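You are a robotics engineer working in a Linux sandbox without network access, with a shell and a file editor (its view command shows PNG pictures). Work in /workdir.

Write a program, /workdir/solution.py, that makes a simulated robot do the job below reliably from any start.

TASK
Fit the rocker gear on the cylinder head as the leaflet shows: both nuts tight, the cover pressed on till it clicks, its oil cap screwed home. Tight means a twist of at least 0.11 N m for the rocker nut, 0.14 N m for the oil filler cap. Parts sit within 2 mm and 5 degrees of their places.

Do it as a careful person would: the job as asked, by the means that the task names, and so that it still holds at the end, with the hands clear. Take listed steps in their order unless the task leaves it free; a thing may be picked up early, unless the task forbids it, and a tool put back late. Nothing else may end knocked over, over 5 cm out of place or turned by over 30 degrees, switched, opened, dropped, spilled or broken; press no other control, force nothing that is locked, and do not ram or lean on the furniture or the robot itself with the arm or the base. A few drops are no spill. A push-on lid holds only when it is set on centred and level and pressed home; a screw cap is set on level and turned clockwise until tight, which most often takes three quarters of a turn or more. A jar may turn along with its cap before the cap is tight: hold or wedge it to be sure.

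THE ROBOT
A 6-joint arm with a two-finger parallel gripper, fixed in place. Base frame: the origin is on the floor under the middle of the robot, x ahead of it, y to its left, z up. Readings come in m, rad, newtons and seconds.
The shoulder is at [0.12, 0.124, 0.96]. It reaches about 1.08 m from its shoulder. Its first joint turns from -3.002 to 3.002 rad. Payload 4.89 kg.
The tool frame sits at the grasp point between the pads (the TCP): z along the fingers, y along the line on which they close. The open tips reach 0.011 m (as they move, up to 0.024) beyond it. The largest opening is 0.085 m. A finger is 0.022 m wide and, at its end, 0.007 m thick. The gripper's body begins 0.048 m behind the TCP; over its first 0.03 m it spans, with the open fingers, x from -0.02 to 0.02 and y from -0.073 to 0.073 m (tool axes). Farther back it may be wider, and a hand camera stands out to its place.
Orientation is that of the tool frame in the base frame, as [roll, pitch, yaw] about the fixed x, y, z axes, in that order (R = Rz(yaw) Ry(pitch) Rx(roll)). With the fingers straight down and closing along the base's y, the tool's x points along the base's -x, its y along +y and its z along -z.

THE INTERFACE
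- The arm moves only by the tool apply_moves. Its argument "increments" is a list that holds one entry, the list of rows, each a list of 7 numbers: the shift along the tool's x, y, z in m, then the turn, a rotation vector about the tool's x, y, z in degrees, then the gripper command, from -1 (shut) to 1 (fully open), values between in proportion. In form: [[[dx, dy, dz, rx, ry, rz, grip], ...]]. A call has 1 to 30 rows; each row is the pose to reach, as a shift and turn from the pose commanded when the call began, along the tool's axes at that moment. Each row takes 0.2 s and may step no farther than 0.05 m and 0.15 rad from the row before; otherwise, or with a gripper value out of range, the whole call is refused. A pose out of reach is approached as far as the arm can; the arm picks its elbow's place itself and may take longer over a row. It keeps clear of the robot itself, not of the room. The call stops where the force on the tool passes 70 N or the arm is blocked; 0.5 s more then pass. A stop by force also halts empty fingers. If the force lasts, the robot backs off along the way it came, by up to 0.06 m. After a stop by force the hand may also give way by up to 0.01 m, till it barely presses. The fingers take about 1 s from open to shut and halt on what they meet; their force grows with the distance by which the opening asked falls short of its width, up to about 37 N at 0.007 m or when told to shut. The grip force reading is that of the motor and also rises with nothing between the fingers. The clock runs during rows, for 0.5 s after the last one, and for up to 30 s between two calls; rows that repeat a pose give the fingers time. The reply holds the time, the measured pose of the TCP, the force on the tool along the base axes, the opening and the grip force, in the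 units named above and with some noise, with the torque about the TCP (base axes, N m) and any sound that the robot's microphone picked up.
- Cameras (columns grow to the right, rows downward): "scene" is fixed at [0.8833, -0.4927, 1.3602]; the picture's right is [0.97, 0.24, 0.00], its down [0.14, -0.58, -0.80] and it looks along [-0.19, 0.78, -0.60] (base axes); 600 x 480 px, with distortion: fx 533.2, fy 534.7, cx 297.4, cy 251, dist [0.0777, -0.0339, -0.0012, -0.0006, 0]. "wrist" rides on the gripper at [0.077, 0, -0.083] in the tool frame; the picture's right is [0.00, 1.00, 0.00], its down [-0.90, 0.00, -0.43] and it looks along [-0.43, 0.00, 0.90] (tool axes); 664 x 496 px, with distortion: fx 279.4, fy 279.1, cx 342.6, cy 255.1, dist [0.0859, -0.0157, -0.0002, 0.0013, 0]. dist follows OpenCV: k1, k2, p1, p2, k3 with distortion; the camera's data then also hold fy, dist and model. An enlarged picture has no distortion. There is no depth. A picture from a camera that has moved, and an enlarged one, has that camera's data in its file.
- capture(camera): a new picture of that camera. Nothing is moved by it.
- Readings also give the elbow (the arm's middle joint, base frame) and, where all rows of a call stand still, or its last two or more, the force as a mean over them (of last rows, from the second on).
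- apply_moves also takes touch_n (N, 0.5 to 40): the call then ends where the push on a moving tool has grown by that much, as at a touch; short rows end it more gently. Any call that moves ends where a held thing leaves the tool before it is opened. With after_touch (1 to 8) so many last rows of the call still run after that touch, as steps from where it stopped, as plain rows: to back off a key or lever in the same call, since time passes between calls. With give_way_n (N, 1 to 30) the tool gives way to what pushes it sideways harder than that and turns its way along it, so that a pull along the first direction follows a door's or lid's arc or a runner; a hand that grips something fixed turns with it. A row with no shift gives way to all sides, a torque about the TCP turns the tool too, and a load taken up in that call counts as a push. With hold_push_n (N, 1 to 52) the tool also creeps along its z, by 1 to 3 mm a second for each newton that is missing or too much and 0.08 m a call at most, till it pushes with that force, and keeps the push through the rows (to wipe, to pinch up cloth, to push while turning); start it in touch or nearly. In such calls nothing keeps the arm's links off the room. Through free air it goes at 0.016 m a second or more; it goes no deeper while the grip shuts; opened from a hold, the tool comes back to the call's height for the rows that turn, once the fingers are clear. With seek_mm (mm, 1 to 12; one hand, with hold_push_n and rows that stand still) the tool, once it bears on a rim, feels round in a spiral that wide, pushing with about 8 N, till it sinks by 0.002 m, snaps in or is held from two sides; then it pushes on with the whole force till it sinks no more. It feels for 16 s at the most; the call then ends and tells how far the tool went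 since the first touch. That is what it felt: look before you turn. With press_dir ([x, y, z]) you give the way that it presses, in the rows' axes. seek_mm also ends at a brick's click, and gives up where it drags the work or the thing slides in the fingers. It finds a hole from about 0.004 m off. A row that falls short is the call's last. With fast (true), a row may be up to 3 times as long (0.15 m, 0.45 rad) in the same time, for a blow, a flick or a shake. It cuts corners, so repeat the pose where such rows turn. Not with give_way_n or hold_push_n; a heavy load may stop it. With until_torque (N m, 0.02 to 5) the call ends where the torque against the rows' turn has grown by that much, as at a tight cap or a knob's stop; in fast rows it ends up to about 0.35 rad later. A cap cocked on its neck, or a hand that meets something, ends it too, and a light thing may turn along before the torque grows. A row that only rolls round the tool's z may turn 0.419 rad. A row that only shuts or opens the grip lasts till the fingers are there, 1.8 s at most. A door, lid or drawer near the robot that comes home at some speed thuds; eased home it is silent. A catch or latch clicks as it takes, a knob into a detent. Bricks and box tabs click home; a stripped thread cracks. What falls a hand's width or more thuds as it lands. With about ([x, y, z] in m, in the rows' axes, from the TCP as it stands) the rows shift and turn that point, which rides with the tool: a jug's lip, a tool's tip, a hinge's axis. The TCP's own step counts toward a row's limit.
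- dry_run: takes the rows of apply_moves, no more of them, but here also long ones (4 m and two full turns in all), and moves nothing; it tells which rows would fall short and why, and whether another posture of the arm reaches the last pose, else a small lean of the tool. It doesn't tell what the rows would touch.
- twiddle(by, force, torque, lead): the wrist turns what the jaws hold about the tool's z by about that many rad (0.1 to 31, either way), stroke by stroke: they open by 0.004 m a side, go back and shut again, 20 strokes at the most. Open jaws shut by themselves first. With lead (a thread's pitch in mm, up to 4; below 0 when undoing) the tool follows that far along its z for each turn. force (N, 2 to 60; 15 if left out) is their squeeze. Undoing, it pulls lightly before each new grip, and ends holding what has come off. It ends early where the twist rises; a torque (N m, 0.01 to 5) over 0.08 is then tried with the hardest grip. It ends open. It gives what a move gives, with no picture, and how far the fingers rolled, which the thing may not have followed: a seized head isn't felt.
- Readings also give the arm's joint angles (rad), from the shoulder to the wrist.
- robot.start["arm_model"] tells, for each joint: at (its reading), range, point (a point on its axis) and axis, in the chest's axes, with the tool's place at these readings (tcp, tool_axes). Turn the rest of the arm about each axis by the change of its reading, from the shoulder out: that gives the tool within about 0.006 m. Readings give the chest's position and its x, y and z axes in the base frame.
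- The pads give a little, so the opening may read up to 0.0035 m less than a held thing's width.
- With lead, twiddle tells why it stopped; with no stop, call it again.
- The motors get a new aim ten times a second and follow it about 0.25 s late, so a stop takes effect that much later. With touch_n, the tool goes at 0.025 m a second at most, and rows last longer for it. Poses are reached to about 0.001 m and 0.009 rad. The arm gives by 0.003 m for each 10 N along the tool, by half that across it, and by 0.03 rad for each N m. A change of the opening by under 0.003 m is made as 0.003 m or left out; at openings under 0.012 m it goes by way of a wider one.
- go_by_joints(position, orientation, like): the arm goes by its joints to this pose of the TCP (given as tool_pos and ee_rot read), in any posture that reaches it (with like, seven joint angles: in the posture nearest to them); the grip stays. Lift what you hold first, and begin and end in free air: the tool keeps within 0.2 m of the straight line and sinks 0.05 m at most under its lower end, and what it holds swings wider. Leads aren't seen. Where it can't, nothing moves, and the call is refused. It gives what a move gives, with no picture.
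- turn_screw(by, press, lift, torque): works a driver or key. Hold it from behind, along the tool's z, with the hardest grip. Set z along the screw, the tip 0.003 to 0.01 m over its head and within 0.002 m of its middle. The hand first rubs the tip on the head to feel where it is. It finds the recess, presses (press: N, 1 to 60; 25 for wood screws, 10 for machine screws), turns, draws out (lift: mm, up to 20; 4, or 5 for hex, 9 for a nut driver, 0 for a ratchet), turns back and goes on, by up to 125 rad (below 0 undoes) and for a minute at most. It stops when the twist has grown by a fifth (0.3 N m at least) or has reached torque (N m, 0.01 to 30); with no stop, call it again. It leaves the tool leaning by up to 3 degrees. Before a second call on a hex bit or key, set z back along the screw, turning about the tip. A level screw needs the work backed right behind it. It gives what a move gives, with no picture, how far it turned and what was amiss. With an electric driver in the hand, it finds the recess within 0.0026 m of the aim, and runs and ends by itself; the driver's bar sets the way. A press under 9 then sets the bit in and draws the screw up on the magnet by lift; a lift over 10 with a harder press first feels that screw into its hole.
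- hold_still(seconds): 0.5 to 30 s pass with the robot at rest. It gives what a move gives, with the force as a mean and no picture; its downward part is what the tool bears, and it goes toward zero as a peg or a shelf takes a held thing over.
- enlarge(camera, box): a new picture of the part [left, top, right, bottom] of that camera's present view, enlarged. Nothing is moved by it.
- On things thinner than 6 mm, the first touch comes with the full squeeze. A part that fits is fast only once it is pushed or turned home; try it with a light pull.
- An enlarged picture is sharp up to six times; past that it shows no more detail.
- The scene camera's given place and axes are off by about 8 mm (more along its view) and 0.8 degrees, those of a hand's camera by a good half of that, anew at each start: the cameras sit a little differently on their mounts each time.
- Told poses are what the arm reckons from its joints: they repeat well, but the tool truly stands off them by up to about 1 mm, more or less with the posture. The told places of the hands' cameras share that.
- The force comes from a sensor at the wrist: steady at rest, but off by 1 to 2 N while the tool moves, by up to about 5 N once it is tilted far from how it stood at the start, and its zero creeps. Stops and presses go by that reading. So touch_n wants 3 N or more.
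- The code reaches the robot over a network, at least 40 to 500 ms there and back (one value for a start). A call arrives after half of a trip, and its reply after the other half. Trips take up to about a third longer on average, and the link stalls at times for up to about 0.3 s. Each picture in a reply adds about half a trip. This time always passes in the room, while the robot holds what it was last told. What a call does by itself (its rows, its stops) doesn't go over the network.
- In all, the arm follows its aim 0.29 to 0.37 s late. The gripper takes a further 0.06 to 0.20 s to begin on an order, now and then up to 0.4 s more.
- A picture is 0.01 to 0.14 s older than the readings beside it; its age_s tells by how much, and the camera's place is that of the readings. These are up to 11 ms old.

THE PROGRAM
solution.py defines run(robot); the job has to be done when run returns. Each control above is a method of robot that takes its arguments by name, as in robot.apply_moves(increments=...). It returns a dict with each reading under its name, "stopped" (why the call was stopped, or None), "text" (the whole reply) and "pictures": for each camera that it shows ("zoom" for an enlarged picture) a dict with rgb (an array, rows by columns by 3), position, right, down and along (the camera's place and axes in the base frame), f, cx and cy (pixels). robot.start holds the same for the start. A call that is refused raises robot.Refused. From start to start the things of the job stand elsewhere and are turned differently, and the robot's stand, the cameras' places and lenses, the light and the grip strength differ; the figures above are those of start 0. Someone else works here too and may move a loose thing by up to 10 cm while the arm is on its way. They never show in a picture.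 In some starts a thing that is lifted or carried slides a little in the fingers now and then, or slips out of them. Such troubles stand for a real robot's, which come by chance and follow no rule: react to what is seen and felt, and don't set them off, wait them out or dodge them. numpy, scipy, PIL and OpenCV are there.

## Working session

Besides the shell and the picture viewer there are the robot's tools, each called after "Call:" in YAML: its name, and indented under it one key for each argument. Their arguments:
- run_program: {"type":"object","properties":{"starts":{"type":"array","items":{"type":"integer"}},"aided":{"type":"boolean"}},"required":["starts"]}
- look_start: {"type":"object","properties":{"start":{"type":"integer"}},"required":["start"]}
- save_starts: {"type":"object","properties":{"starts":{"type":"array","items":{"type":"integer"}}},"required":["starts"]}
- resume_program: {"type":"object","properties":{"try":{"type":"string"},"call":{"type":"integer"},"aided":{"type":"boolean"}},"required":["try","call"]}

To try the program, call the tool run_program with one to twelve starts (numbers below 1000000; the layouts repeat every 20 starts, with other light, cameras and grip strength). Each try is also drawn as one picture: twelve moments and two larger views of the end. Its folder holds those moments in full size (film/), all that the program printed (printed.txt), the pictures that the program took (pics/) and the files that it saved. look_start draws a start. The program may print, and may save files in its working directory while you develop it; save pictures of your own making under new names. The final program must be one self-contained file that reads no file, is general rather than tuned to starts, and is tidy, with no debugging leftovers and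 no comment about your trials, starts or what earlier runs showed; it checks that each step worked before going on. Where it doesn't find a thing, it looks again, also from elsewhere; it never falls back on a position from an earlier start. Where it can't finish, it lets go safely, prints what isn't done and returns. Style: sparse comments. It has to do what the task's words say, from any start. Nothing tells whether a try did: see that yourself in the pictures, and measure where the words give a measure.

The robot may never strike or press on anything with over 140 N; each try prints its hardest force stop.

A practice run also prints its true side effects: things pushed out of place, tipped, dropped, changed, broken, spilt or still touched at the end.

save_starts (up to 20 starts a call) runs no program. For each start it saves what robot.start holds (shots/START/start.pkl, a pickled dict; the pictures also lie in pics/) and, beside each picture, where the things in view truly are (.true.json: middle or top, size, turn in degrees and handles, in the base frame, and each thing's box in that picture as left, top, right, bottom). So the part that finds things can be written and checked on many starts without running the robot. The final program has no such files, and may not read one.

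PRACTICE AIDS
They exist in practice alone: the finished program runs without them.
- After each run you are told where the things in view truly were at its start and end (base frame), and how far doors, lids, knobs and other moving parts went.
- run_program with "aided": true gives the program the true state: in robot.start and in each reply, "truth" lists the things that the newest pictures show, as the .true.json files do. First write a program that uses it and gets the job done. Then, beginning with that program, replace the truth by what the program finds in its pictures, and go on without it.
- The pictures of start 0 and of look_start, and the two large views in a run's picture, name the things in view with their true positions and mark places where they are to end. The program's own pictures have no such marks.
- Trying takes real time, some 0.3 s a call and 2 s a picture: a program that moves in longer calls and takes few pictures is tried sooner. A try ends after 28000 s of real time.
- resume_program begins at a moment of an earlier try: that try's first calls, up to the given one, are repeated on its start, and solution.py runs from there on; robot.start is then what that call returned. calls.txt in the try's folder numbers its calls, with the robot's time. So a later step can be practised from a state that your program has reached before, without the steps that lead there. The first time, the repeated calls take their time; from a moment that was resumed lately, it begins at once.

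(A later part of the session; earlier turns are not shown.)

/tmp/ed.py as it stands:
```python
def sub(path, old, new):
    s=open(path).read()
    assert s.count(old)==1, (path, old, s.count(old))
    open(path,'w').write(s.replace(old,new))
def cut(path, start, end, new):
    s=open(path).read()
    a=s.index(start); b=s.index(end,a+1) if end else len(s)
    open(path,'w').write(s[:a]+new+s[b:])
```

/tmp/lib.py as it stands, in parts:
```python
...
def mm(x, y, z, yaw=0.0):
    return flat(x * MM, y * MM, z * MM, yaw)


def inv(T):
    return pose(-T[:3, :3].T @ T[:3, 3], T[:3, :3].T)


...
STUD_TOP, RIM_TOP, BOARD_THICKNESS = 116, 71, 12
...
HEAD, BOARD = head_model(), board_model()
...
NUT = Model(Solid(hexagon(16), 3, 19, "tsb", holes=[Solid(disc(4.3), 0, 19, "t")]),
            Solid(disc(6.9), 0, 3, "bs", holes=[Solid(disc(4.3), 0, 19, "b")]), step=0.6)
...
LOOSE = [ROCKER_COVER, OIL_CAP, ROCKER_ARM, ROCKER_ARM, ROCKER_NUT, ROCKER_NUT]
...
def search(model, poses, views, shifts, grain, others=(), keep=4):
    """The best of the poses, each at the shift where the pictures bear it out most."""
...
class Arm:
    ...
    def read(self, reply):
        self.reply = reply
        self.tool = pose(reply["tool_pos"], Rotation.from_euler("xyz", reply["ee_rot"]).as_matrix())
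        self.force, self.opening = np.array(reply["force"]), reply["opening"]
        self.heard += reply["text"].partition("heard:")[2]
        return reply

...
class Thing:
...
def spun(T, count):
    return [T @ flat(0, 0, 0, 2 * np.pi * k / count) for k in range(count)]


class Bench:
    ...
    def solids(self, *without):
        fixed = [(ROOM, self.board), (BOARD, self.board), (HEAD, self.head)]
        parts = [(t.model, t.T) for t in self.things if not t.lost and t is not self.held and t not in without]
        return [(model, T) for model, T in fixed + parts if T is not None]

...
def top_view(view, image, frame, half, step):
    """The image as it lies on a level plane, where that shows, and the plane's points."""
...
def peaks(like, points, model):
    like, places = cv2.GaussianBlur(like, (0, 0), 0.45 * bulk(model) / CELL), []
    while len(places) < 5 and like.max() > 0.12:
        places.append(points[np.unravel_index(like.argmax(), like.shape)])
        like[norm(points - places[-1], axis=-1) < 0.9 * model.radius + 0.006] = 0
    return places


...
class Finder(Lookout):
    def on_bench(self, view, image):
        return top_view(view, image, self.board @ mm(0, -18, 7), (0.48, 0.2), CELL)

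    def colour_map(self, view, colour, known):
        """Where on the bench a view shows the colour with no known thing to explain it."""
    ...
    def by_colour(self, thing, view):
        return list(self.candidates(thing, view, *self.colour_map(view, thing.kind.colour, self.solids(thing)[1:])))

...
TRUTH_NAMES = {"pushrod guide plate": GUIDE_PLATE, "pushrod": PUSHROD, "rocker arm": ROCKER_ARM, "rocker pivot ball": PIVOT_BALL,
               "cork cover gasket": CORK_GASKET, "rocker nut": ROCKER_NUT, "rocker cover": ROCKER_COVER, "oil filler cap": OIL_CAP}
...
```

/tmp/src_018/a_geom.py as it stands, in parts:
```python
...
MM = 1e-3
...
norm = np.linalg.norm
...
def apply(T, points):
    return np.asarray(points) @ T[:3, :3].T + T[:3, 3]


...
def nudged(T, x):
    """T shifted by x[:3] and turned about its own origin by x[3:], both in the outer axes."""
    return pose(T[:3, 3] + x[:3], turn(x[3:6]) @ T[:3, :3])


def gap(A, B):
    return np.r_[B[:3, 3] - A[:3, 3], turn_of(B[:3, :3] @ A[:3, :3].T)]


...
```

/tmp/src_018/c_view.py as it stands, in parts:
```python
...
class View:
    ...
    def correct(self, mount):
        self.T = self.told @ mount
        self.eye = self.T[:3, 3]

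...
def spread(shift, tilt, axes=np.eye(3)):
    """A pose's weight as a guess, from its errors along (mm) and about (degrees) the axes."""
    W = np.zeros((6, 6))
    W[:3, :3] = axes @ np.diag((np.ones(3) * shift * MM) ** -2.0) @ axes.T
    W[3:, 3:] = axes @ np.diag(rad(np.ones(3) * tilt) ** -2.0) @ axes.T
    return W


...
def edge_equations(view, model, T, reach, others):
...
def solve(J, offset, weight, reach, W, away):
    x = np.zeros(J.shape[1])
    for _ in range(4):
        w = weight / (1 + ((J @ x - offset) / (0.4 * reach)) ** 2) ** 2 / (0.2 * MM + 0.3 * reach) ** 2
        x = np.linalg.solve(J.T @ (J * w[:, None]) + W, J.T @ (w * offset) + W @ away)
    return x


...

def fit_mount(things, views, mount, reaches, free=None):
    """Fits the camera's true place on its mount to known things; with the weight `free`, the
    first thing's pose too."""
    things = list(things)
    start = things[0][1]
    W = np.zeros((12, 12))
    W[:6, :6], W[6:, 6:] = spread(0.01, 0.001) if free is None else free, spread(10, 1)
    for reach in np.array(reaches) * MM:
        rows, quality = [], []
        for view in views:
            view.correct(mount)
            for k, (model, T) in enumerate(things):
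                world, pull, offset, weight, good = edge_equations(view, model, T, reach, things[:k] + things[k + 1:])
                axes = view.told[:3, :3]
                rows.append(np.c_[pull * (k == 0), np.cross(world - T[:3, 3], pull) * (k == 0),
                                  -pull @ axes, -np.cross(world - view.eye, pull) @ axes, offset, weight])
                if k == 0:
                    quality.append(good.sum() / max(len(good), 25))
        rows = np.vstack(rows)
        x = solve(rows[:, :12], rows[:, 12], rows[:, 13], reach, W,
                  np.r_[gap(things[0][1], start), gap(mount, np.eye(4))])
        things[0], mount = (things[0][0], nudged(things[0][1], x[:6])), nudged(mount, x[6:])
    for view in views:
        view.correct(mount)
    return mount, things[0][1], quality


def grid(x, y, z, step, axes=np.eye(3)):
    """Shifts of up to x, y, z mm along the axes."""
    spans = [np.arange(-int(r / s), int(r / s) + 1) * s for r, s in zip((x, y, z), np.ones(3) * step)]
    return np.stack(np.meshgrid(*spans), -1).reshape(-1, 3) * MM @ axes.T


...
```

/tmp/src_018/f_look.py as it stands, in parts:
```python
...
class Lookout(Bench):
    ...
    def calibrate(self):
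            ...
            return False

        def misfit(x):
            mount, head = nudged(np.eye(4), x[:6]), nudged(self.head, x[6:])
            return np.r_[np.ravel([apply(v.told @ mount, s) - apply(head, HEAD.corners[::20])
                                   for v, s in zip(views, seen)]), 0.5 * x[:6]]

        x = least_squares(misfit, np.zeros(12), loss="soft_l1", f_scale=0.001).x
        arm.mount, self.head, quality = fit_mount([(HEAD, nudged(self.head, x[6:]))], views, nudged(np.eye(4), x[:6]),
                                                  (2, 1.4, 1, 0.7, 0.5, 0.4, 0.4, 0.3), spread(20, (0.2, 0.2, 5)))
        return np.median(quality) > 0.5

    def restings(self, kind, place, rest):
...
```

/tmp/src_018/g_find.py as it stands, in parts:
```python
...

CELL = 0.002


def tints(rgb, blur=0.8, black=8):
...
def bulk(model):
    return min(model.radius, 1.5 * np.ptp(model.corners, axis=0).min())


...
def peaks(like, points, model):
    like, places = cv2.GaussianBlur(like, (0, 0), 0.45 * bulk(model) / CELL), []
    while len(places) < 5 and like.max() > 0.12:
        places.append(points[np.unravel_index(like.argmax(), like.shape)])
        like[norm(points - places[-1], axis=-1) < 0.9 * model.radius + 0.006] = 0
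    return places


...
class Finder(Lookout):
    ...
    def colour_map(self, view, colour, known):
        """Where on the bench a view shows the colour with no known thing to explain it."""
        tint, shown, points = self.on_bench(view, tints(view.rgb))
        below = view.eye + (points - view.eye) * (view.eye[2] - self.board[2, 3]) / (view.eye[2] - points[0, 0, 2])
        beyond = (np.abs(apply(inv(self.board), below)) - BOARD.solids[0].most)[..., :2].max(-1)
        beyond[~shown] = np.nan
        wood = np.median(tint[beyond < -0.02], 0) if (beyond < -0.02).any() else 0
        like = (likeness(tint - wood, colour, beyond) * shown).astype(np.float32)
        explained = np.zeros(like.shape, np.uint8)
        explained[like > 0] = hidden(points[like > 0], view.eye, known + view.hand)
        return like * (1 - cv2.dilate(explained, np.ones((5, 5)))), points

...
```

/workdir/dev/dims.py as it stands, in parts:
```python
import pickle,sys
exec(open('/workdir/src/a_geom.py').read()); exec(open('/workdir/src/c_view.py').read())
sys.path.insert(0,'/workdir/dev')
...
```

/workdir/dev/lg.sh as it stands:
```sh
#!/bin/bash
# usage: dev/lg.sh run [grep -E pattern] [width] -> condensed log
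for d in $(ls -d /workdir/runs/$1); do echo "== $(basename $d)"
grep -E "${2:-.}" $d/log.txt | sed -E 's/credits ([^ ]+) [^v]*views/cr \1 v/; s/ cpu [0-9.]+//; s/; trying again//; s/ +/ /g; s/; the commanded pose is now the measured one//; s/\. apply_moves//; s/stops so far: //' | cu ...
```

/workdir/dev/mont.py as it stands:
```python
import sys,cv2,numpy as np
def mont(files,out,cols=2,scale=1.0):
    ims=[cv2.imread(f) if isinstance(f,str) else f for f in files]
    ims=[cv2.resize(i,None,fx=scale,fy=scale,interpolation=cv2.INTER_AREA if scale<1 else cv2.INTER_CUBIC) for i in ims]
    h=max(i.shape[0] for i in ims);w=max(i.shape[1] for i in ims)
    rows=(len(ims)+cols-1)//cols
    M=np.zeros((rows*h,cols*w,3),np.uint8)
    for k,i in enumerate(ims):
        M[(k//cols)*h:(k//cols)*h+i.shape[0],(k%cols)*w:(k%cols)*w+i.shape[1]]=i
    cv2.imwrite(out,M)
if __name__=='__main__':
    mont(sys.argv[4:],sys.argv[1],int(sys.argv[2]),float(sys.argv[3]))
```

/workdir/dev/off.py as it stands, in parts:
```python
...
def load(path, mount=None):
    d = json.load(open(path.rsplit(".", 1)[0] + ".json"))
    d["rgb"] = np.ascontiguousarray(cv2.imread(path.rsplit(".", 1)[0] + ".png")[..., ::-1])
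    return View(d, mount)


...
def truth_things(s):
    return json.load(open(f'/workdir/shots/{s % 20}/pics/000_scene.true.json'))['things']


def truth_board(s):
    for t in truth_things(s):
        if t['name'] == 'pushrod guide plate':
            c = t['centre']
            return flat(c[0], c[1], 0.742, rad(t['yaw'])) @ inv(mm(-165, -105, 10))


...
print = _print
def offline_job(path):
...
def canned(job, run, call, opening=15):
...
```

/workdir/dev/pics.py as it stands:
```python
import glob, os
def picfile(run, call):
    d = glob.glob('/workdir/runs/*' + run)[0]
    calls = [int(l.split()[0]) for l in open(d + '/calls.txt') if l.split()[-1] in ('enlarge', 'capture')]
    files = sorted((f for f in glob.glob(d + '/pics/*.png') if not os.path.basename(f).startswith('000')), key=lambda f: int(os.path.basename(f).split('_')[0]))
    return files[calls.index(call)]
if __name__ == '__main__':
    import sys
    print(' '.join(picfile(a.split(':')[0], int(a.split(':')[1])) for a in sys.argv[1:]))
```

View /tmp/a.jpg

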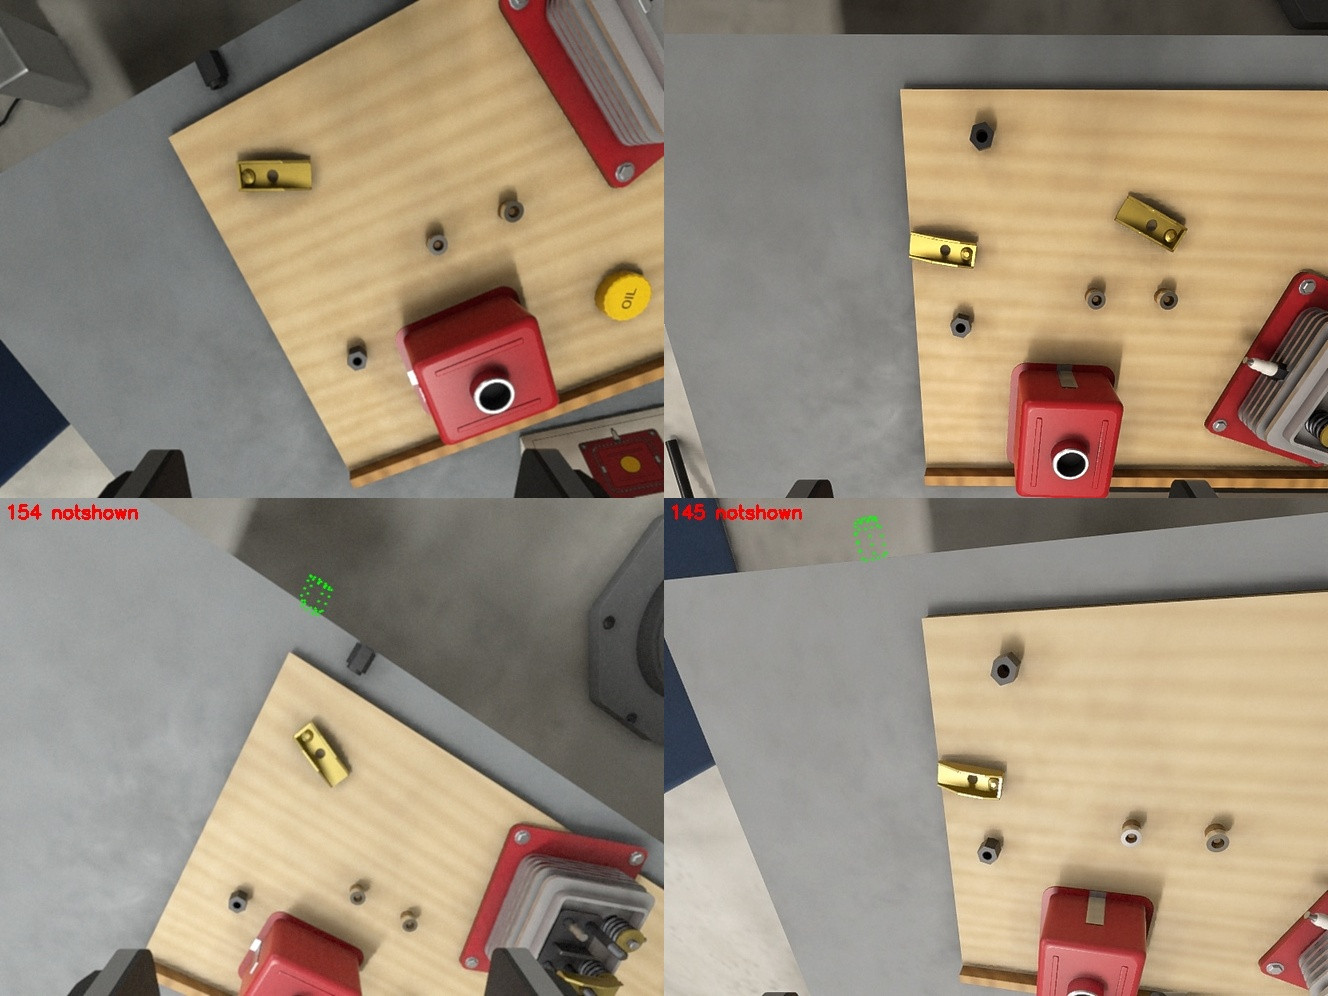

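```bash
cd /workdir && cat > /tmp/e1.py <<'E'
exec(open('/tmp/ed.py').read())
sub('src/f_look.py','''        arm.mount, self.head, quality = fit_mount([(HEAD, nudged(self.head, x[6:]))], views, nudged(np.eye(4), x[:6]),
                                                  (2, 1.4, 1, 0.7, 0.5, 0.4, 0.4, 0.3), spread(20, (0.2, 0.2, 5)))
        return np.median(quality) > 0.5
''','''        fits = [fit_mount(T, views, nudged(np.eye(4), x[:6])) for T in spun(nudged(self.head, x[6:]), 2)]
        quality, arm.mount, self.head = max(fits, key=lambda f: f[0])
        return quality > 0.5
''')
cut('src/c_view.py','def fit_mount(','def grid(','''def fit_mount(T, views, mount):
    """Fits the head's pose and the camera's true place on its mount together. Returns the quality, too."""
    start, W = T, block_diag(spread(20, (0.2, 0.2, 5)), spread(10, 1))
    for reach in np.array((2, 1.4, 1, 0.7, 0.5, 0.4, 0.4, 0.3)) * MM:
        rows, quality = [], []
        for view in views:
            view.correct(mount)
            world, pull, offset, weight, good = edge_equations(view, HEAD, T, reach, ())
            axes = view.told[:3, :3]
            rows.append(np.c_[pull, np.cross(world - T[:3, 3], pull),
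                              -pull @ axes, -np.cross(world - view.eye, pull) @ axes, offset, weight])
            quality.append(good.sum() / max(len(good), 25))
        rows = np.vstack(rows)
        x = solve(rows[:, :12], rows[:, 12], rows[:, 13], reach, W, np.r_[gap(T, start), gap(mount, np.eye(4))])
        T, mount = nudged(T, x[:6]), nudged(mount, x[6:])
    return np.median(quality), mount, T


''')
sub('src/g_find.py','''    like, places = cv2.GaussianBlur(like, (0, 0), 0.45 * bulk(model) / CELL), []
    while len(places) < 5 and like.max() > 0.12:''','''    spot, ground = (cv2.GaussianBlur(like, (0, 0), share * bulk(model) / CELL) for share in (0.45, 1.2))
    like, places = spot - ground, []
    while len(places) < 6 and like.max() > 0.08:''')
E
cat /tmp/ed.py; python3 /tmp/e1.py; head -20 src/a_geom.py; grep -n "fit_mount" -r src dev | cut -c1-100
```

```text
def sub(path, old, new):
    s=open(path).read()
    assert s.count(old)==1, (path, old, s.count(old))
    open(path,'w').write(s.replace(old,new))
def cut(path, start, end, new):
    s=open(path).read()
    a=s.index(start); b=s.index(end,a+1) if end else len(s)
    open(path,'w').write(s[:a]+new+s[b:])
"""Fits the rocker gear on the cylinder head: guide plate, pushrods, rocker arms, pivot balls,
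nuts, gasket, cover and oil cap. Parts are found by fitting edge models to the pictures."""
from collections import namedtuple
from copy import copy
from functools import lru_cache

import cv2
import numpy as np
from scipy.optimize import least_squares
from scipy.spatial.transform import Rotation

MM = 1e-3
UP = np.array([0.0, 0.0, 1.0])
rad = np.radians
norm = np.linalg.norm


# ---------------------------------------------------------------- poses

def unit(v):
src/c_view.py:202:def fit_mount(T, views, mount):
src/f_look.py:129:        fits = [fit_mount(T, views, nudged(np.eye(4), x[:6])) for T in spun(nudged
```

```bash
cd /workdir && sed -i 's/^from scipy.optimize import least_squares/from scipy.linalg import block_diag\nfrom scipy.optimize import least_squares/' src/a_geom.py && cat > /tmp/t7.py <<'E'
import sys,re
exec(open('/workdir/dev/off.py').read())
say=lambda *a:None
for d in sorted(sum((glob.glob('/workdir/runs/'+a) for a in sys.argv[1:]),[])):
    run=d.split('/')[-1]
    if not os.path.exists(d+'/cp_0.pkl'): continue
    job=offline_job(d+'/cp_0.pkl')
    calls=[int(l.split()[0]) for l in open(d+'/calls.txt') if l.split()[-1] in('enlarge','capture')]
    n=int(re.search(r'\[(\d+) \d+s\] board',open(d+'/log.txt').read()).group(1))
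    views=[canned(job,run,c,85) for c in [c for c in calls if c<=n][-3:]]
    job.things=job.things[:6]
    tr=truth_things(int(run.split('start')[1])); out=[]
    t0=time.process_time()
    for kind in LOOSE:
        thing=Thing(kind,job.board)
        c=sorted((f for v in views for f in job.by_colour(thing,v)),key=lambda f:-f[0])
        true=[np.array(t['centre']) for t in tr if TRUTH_NAMES.get(t['name']) is kind]
        err=lambda T:min(norm(apply(T,kind.model.middle)-p) for p in true)*1e3
        thing.T=c[0][1][0]; job.things.append(thing)
        false=max([s for s,p in c if err(p[0])>20],default=0)
        out.append('%s %.2f/%.2f%s'%(kind.name[-3:],c[0][0],false,' ERR%.0f'%err(thing.T) if err(thing.T)>6 else ''))
    print(run,' '.join(out),'%.0fs'%(time.process_time()-t0),flush=True)
E
(timeout 550 python3 /tmp/t7.py '019*' '015*' > /tmp/o1.txt 2>&1 &) ; timeout 550 python3 /tmp/t7.py '012*' '014*' > /tmp/o2.txt 2>&1; sleep 20; cat /tmp/o1.txt /tmp/o2.txt
```

```text
019_start81 ver 1.52/0.62 cap 1.72/0.57 arm 1.70/0.00 arm 1.49/0.00 nut 1.73/0.95 nut 1.61/0.95 32s
019_start82 ver 1.44/0.60 cap 1.67/0.77 arm 1.45/0.00 arm 1.44/0.00 nut 1.58/1.03 nut 1.03/1.03 ERR785 26s
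012_start40 ver 1.59/0.00 cap 1.68/0.73 arm 1.38/0.00 arm 1.30/0.00 nut 1.75/0.95 nut 1.57/0.95 38s
012_start42 ver 1.25/0.51 cap 1.76/0.72 arm 1.48/0.00 arm 1.40/0.00 nut 1.46/0.84 nut 1.34/0.84 32s
Traceback (most recent call last):
  File "/tmp/t7.py", line 8, in <module>
    calls=[int(l.split()[0]) for l in open(d+'/calls.txt') if l.split()[-1] in('enlarge','capture')]
                                      ~~~~^^^^^^^^^^^^^^^^
FileNotFoundError: [Errno 2] No such file or directory: '/workdir/runs/012_start45/calls.txt'
```

```bash
cd /workdir && sleep 200; cat /tmp/o1.txt; cat > /tmp/t8.py <<'E'
import sys,re
exec(open('/workdir/dev/off.py').read())
say=lambda *a:None
ims=[]
for run in sys.argv[1:]:
    d=glob.glob('/workdir/runs/'+run)[0]
    job=offline_job(d+'/cp_0.pkl')
    calls=[int(l.split()[0]) for l in open(d+'/calls.txt') if l.split()[-1] in('enlarge','capture')]
    n=int(re.search(r'\[(\d+) \d+s\] board',open(d+'/log.txt').read()).group(1))
    views=[canned(job,run,c,85) for c in [c for c in calls if c<=n][-3:]]
    job.things=job.things[:10]
    for v in views[::2]:
        like,points=job.colour_map(v,'grey',job.solids()[1:])
        rgb=job.on_bench(v,v.rgb)[0][...,::-1].copy()
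        im=np.dstack([like*255]*3).astype(np.uint8)
        for p in peaks(like,points,NUT):
            r,c=np.unravel_index(norm(points-p,axis=-1).argmin(),like.shape); cv2.circle(im,(int(c),int(r)),8,(0,0,255))
        ims+=[rgb,im]
mont(ims,'/tmp/a.jpg',2,1.5)
E
python3 /tmp/t8.py 019_start82 019_start86
```

```text
019_start81 ver 1.52/0.62 cap 1.72/0.57 arm 1.70/0.00 arm 1.49/0.00 nut 1.73/0.95 nut 1.61/0.95 32s
019_start82 ver 1.44/0.60 cap 1.67/0.77 arm 1.45/0.00 arm 1.44/0.00 nut 1.58/1.03 nut 1.03/1.03 ERR785 26s
019_start83 ver 1.52/0.00 cap 1.70/0.70 arm 1.40/0.00 arm 1.36/0.00 nut 1.64/0.87 nut 1.60/0.87 33s
019_start84 ver 1.55/0.00 cap 1.69/0.70 arm 1.63/0.00 arm 1.58/0.00 nut 1.66/0.86 nut 1.60/0.86 31s
019_start85 ver 1.69/0.72 cap 1.72/0.65 arm 1.67/0.00 arm 1.51/0.00 nut 1.74/1.21 nut 1.67/1.21 29s
019_start86 ver 1.51/0.70 cap 1.74/0.70 arm 1.52/0.00 arm 1.41/0.00 nut 1.80/1.00 nut 1.62/1.00 24s
019_start87 ver 1.68/0.00 cap 1.78/0.71 arm 1.51/0.00 arm 1.46/0.00 nut 1.81/0.97 nut 1.50/0.97 33s
019_start88 ver 1.60/0.61 cap 1.78/0.63 arm 1.59/0.00 arm 1.59/0.00 nut 1.70/0.84 nut 1.65/0.84 30s
019_start89 ver 1.35/0.92 ERR9 cap 1.70/0.81 arm 1.50/0.00 arm 1.43/0.00 nut 1.66/1.21 nut 1.53/1.21 37s
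```

View /tmp/a.jpg

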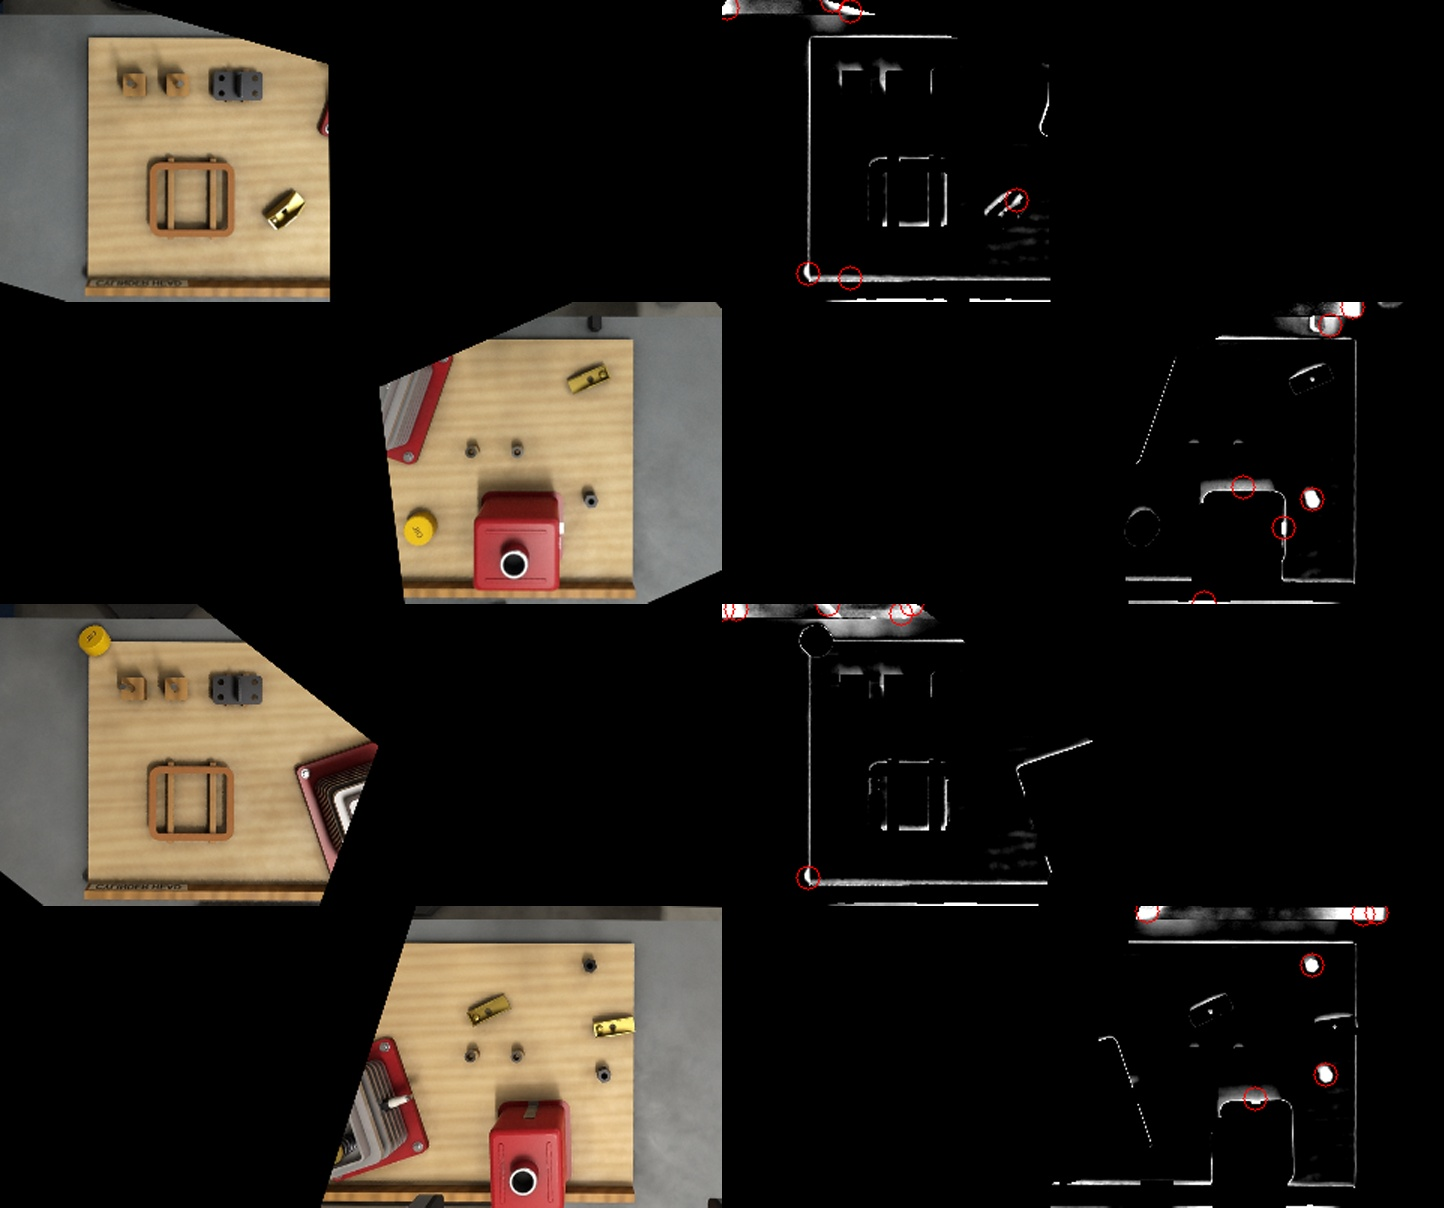

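```bash
cd /workdir && cat > /tmp/t9.py <<'E'
import sys,re
exec(open('/workdir/dev/off.py').read())
ims=[]
for s in range(20):
    v=load(f'/workdir/shots/{s}/pics/000_scene.png'); B=truth_board(s)
    im,shown,_=top_view(v,v.rgb,B@mm(0,-40,-12),(0.62,0.3),0.004)
    im=(im*shown[...,None])[::-1,:,::-1].copy()
    r=int((0.3-(-0.2+0.04))/0.004); im[r,::4]=(0,255,0); cv2.putText(im,str(s),(3,15),0,.5,(0,0,255))
    ims.append(im)
mont(ims,'/tmp/a.jpg',4,1.2)
E
python3 /tmp/t9.py
```

```text
(no output)
```

View /tmp/a.jpg

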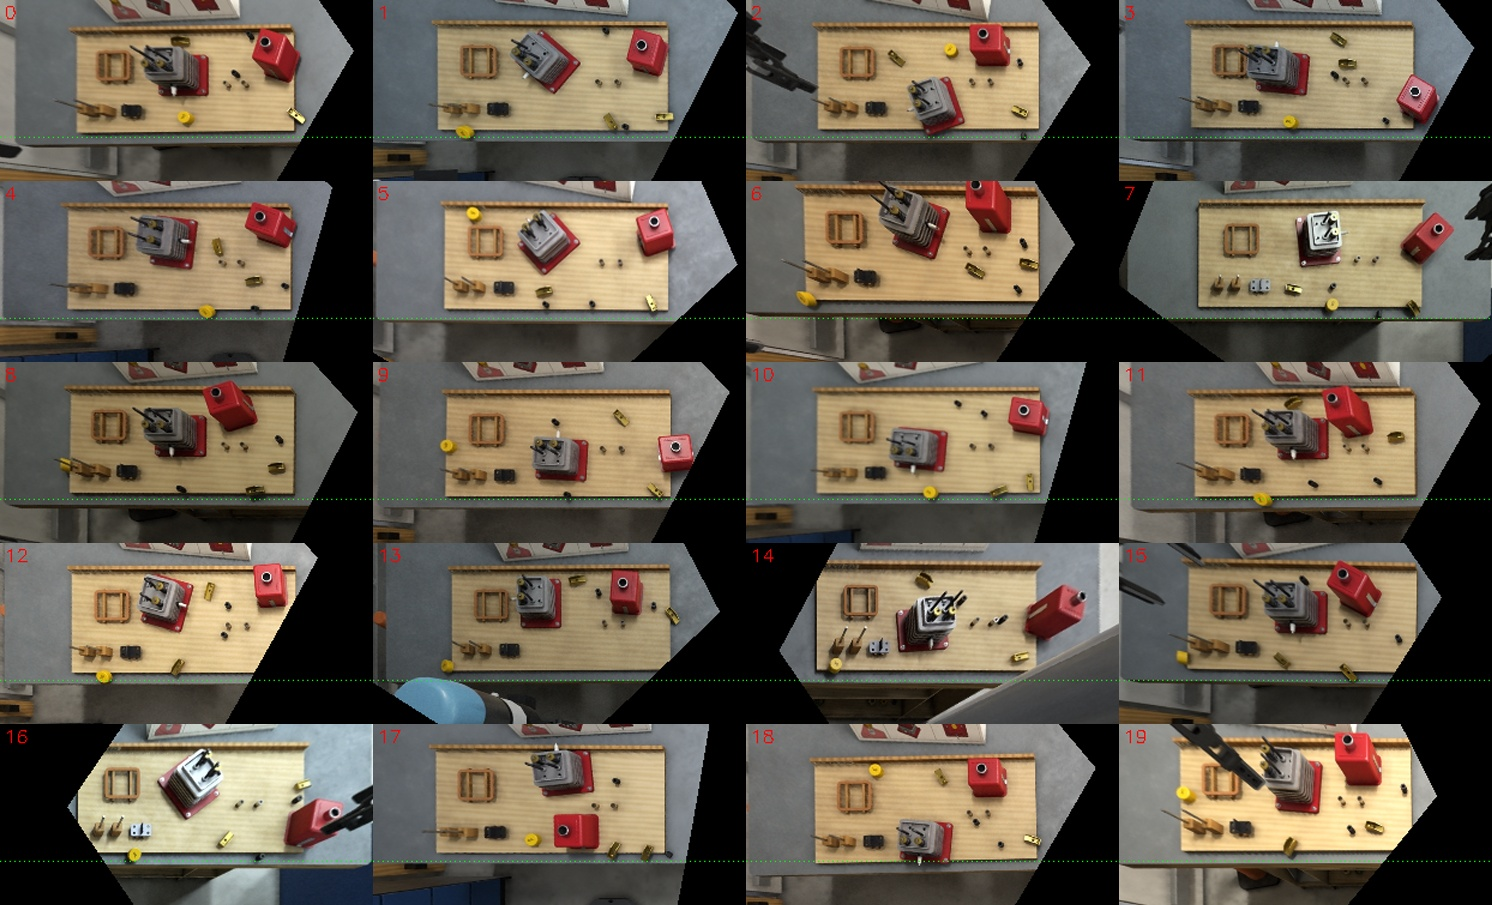

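```bash
cd /workdir && cat > /tmp/e2.py <<'E'
exec(open('/tmp/ed.py').read())
sub('src/g_find.py','''        below = view.eye + (points - view.eye) * (view.eye[2] - self.board[2, 3]) / (view.eye[2] - points[0, 0, 2])
        beyond = (np.abs(apply(inv(self.board), below)) - BOARD.solids[0].most)[..., :2].max(-1)
        beyond[~shown] = np.nan
''','''        eye, spots = apply(inv(self.board), view.eye), apply(inv(self.board), points)
        on_board, on_table = (eye + (spots - eye) * (eye[2] - z) / (eye[2] - spots[0, 0, 2]) for z in (0, -BOARD_THICKNESS * MM))
        shown &= on_table[..., 1] > TABLE_EDGE
        beyond = np.where(shown, (np.abs(on_board) - BOARD.solids[0].most)[..., :2].max(-1), np.nan)
''')
sub('src/g_find.py','CELL = 0.002\n','CELL = 0.002\nTABLE_EDGE = -0.201\n')
E
python3 /tmp/e2.py; python3 /tmp/t8.py 019_start82 019_start87; sed -i "s#if not os.path.exists(d+'/cp_0.pkl')#if not os.path.exists(d+'/cp_0.pkl') or not os.path.exists(d+'/calls.txt')#" /tmp/t7.py; (timeout 500 python3 /tmp/t7.py '019_start8[25679]' '015*' > /tmp/o1.txt 2>&1 &) ; timeout 500 python3 /tmp/t7.py '012_start4[27]' '014*' > /tmp/o2.txt 2>&1; cat /tmp/o1.txt /tmp/o2.txt
```

```text
019_start82 ver 1.44/0.60 cap 1.67/0.77 arm 1.45/0.00 arm 1.44/0.00 nut 1.58/0.80 nut 1.15/0.80 35s
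019_start85 ver 1.69/0.72 cap 1.72/0.65 arm 1.67/0.00 arm 1.51/0.00 nut 1.71/0.81 nut 1.66/0.81 39s
019_start86 ver 1.51/0.70 cap 1.74/0.70 arm 1.52/0.00 arm 1.41/0.00 nut 1.80/0.79 nut 1.62/0.79 35s
019_start87 ver 1.68/0.00 cap 1.78/0.70 arm 1.51/0.00 arm 1.45/0.00 nut 1.81/0.86 nut 1.17/0.86 29s
019_start89 ver 1.35/0.92 ERR9 cap 1.70/0.81 arm 1.50/0.00 arm 1.43/0.00 nut 1.66/0.87 nut 1.53/0.87 30s
012_start42 ver 1.25/0.51 cap 1.76/0.72 arm 1.48/0.00 arm 1.40/0.00 nut 1.46/1.02 nut 1.21/1.02 34s
014_start48 ver 1.58/0.74 cap 1.78/0.71 arm 1.59/0.84 arm 1.53/0.84 nut 1.65/0.73 nut 1.60/0.73 39s
014_start49 ver 1.31/0.79 ERR7 cap 1.64/0.79 arm 1.51/0.00 arm 1.49/0.00 nut 1.55/1.07 nut 1.45/1.07 33s
014_start50 ver 1.51/0.70 cap 1.68/0.85 arm 1.61/0.00 arm 1.61/0.00 nut 1.66/0.95 nut 1.63/0.95 37s
014_start51 ver 1.47/0.69 cap 1.37/0.71 arm 1.45/0.00 arm 1.26/0.00 nut 1.68/0.66 nut 1.64/0.66 23s
014_start52 ver 1.42/0.62 cap 1.65/0.78 arm 1.55/0.00 arm 0.89/0.00 nut 1.66/0.81 nut 1.64/0.81 25s
014_start53 ver 1.40/0.69 cap 1.75/1.00 arm 1.58/0.00 arm 1.16/0.00 nut 1.65/0.69 nut 1.63/0.69 31s
014_start54 ver 1.32/0.63 ERR8 cap 1.68/0.79 arm 1.62/0.00 arm 1.57/0.00 nut 1.73/0.69 nut 1.72/0.69 42s
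014_start57 ver 1.58/0.53 cap 1.74/0.64 arm 1.50/0.00 arm 1.36/0.00 nut 1.64/0.80 nut 0.80/0.80 ERR158 39s
```

```bash
cd /workdir && python3 /tmp/t8.py 014_start57 019_start87; dev/lg.sh 014_start57 'nut' 150 | head -24
```

```text
== 014_start57
[23 56s] recognise rocker nut 1.64 1.62 0.77 0.63 0.61 0.61 (216.84 58.33 -0.17 | -0.3 -1.0 110.8) true-est [-0.7 0.4 0. ] yaw -159.0 tilt 0
[23 56s] recognise rocker nut 0.77 0.63 0.61 0.61 0.52 0.50 (68.69 -159.42 8.01 | 77.4 -62.5 -78.5) true-est [ 217.3 -156.6 1.1] yaw -159.0 tilt 0
[103 258s] NOT SHOWN nut 0.19/102 true-est [ 217.3 -156.6 1.1] yaw -159.0 tilt 0
[107 269s] locate rocker nut False q 0.29/0.24 credits -0.11@87 -0.15@96 -0.19@21 pts 406 at [ 58.1 -161.3 -0.7] yaw -6.0 tilt 86.8 true-est [ 219.3 -
[109 276s] recognise rocker nut 0.83 0.82 (174.65 -169.35 7.99 | 81.1 0.6 -1.0) true-est [ 3.4 -201.1 -13.1] yaw -29.0 tilt 90
[113 292s] locate rocker nut False q 0.32/0.16 credits 0.26@98 0.20@82 pts 649 at [ 177. -179.8 3.1] yaw 59.7 tilt 98.1 true-est [ 4.4 -198.7 -6.8] ya
[117 305s] locate rocker nut False q 0.36/0.25 credits 0.32@97 pts 613 at [ 282.8 -184.6 16.6] yaw 20.7 tilt 96.9 true-est [ 8.9 -93. -20.3] yaw -29.0
[119 311s] recognise rocker nut 0.71 0.67 (97.62 -48.63 19.01 | 111.3 137.3 -5.0) true-est [ 107.2 -118.4 -0.2] yaw -159.0 tilt 0
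[123 326s] locate rocker nut False q 0.54/0.33 credits 0.07@90 -0.32@0 -0.76@180 pts 34 at [111.4 -64.3 -1.6] yaw 43.7 tilt 89.9 true-est [ 122.1 -104
[127 342s] locate rocker nut False q 0.29/0.12 credits 0.15@172 0.13@10 -0.07@92 pts 614 at [ 75.3 -158.5 26.6] yaw 114.0 tilt 171.7 true-est [ 216.4 
[129 349s] recognise rocker nut 1.01 0.64 0.59 (367.55 -168.62 8.04 | 76.8 48.3 47.2) true-est [ -2.8 0.2 -12.1] yaw -29.0 tilt 90
[133 367s] locate rocker nut True q 0.84/0.80 credits 0.82@90 0.82@90 -0.72@116 pts 681 at [ 376.3 -176.2 -3.6] yaw -29.0 tilt 90.0 true-est [0.3 0.5 
[133 367s] SEEK rocker nut True
[144 394s] picked o 20.40 g 37 in hand (0.44 0.00 29.21 | 127.3 127.3 0.0) shows ['ball 0.78/38', 'ball 0.81/41', 'cover 0.81/504', 'arm 0.71/231', 'n
[170 448s] picked o 20.40 g 37 in hand (-0.59 0.00 29.17 | 127.3 127.3 0.0) shows ['ball 0.84/39', 'nut 0.70/91', 'arm 0.77/778']
[199 512s] picked o 14.00 g 25 in hand (-0.78 0.00 28.43 | 90.0 -155.9 -0.0) shows ['ball 0.79/40', 'cover 0.82/431', 'nut 0.79/80', 'ball 0.84/194']
[225 565s] picked o 14.80 g 27 in hand (-0.07 0.00 29.03 | 68.9 166.3 0.0) shows ['cover 0.81/438', 'nut 0.80/79', 'ball 0.93/193']
[238 587s] ===== 7 rocker nut
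[244 601s] locate rocker nut True q 0.92/0.91 credits 0.91@0 0.91@0 0.60@180 pts 603 at [216.6 57.1 9.9] yaw 21.5 tilt 0.0 true-est [ 0.4 0.3 -0.6] ya
[251 618s] picked o 16.00 g 27 in hand (-0.42 0.00 34.22 | 90.0 155.9 0.0) shows ['cover 0.47/82', 'nut 0.91/275']
[270 800s] SEATED rocker nut views 1 q 0.87/0.85 n 269 off [-0.23 0.11 0.18 -0.27 -0.11 0. ] true-est [0.4 0.2 0.1] yaw -47.0 tilt 0
[270 800s] ===== 8 rocker nut
[276 815s] locate rocker nut True q 0.86/0.81 credits 0.84@90 0.84@90 0.28@35 pts 681 at [ 376.4 -176.2 -3.7] yaw -29.2 tilt 90.0 true-est [0.3 0.6 0.
```

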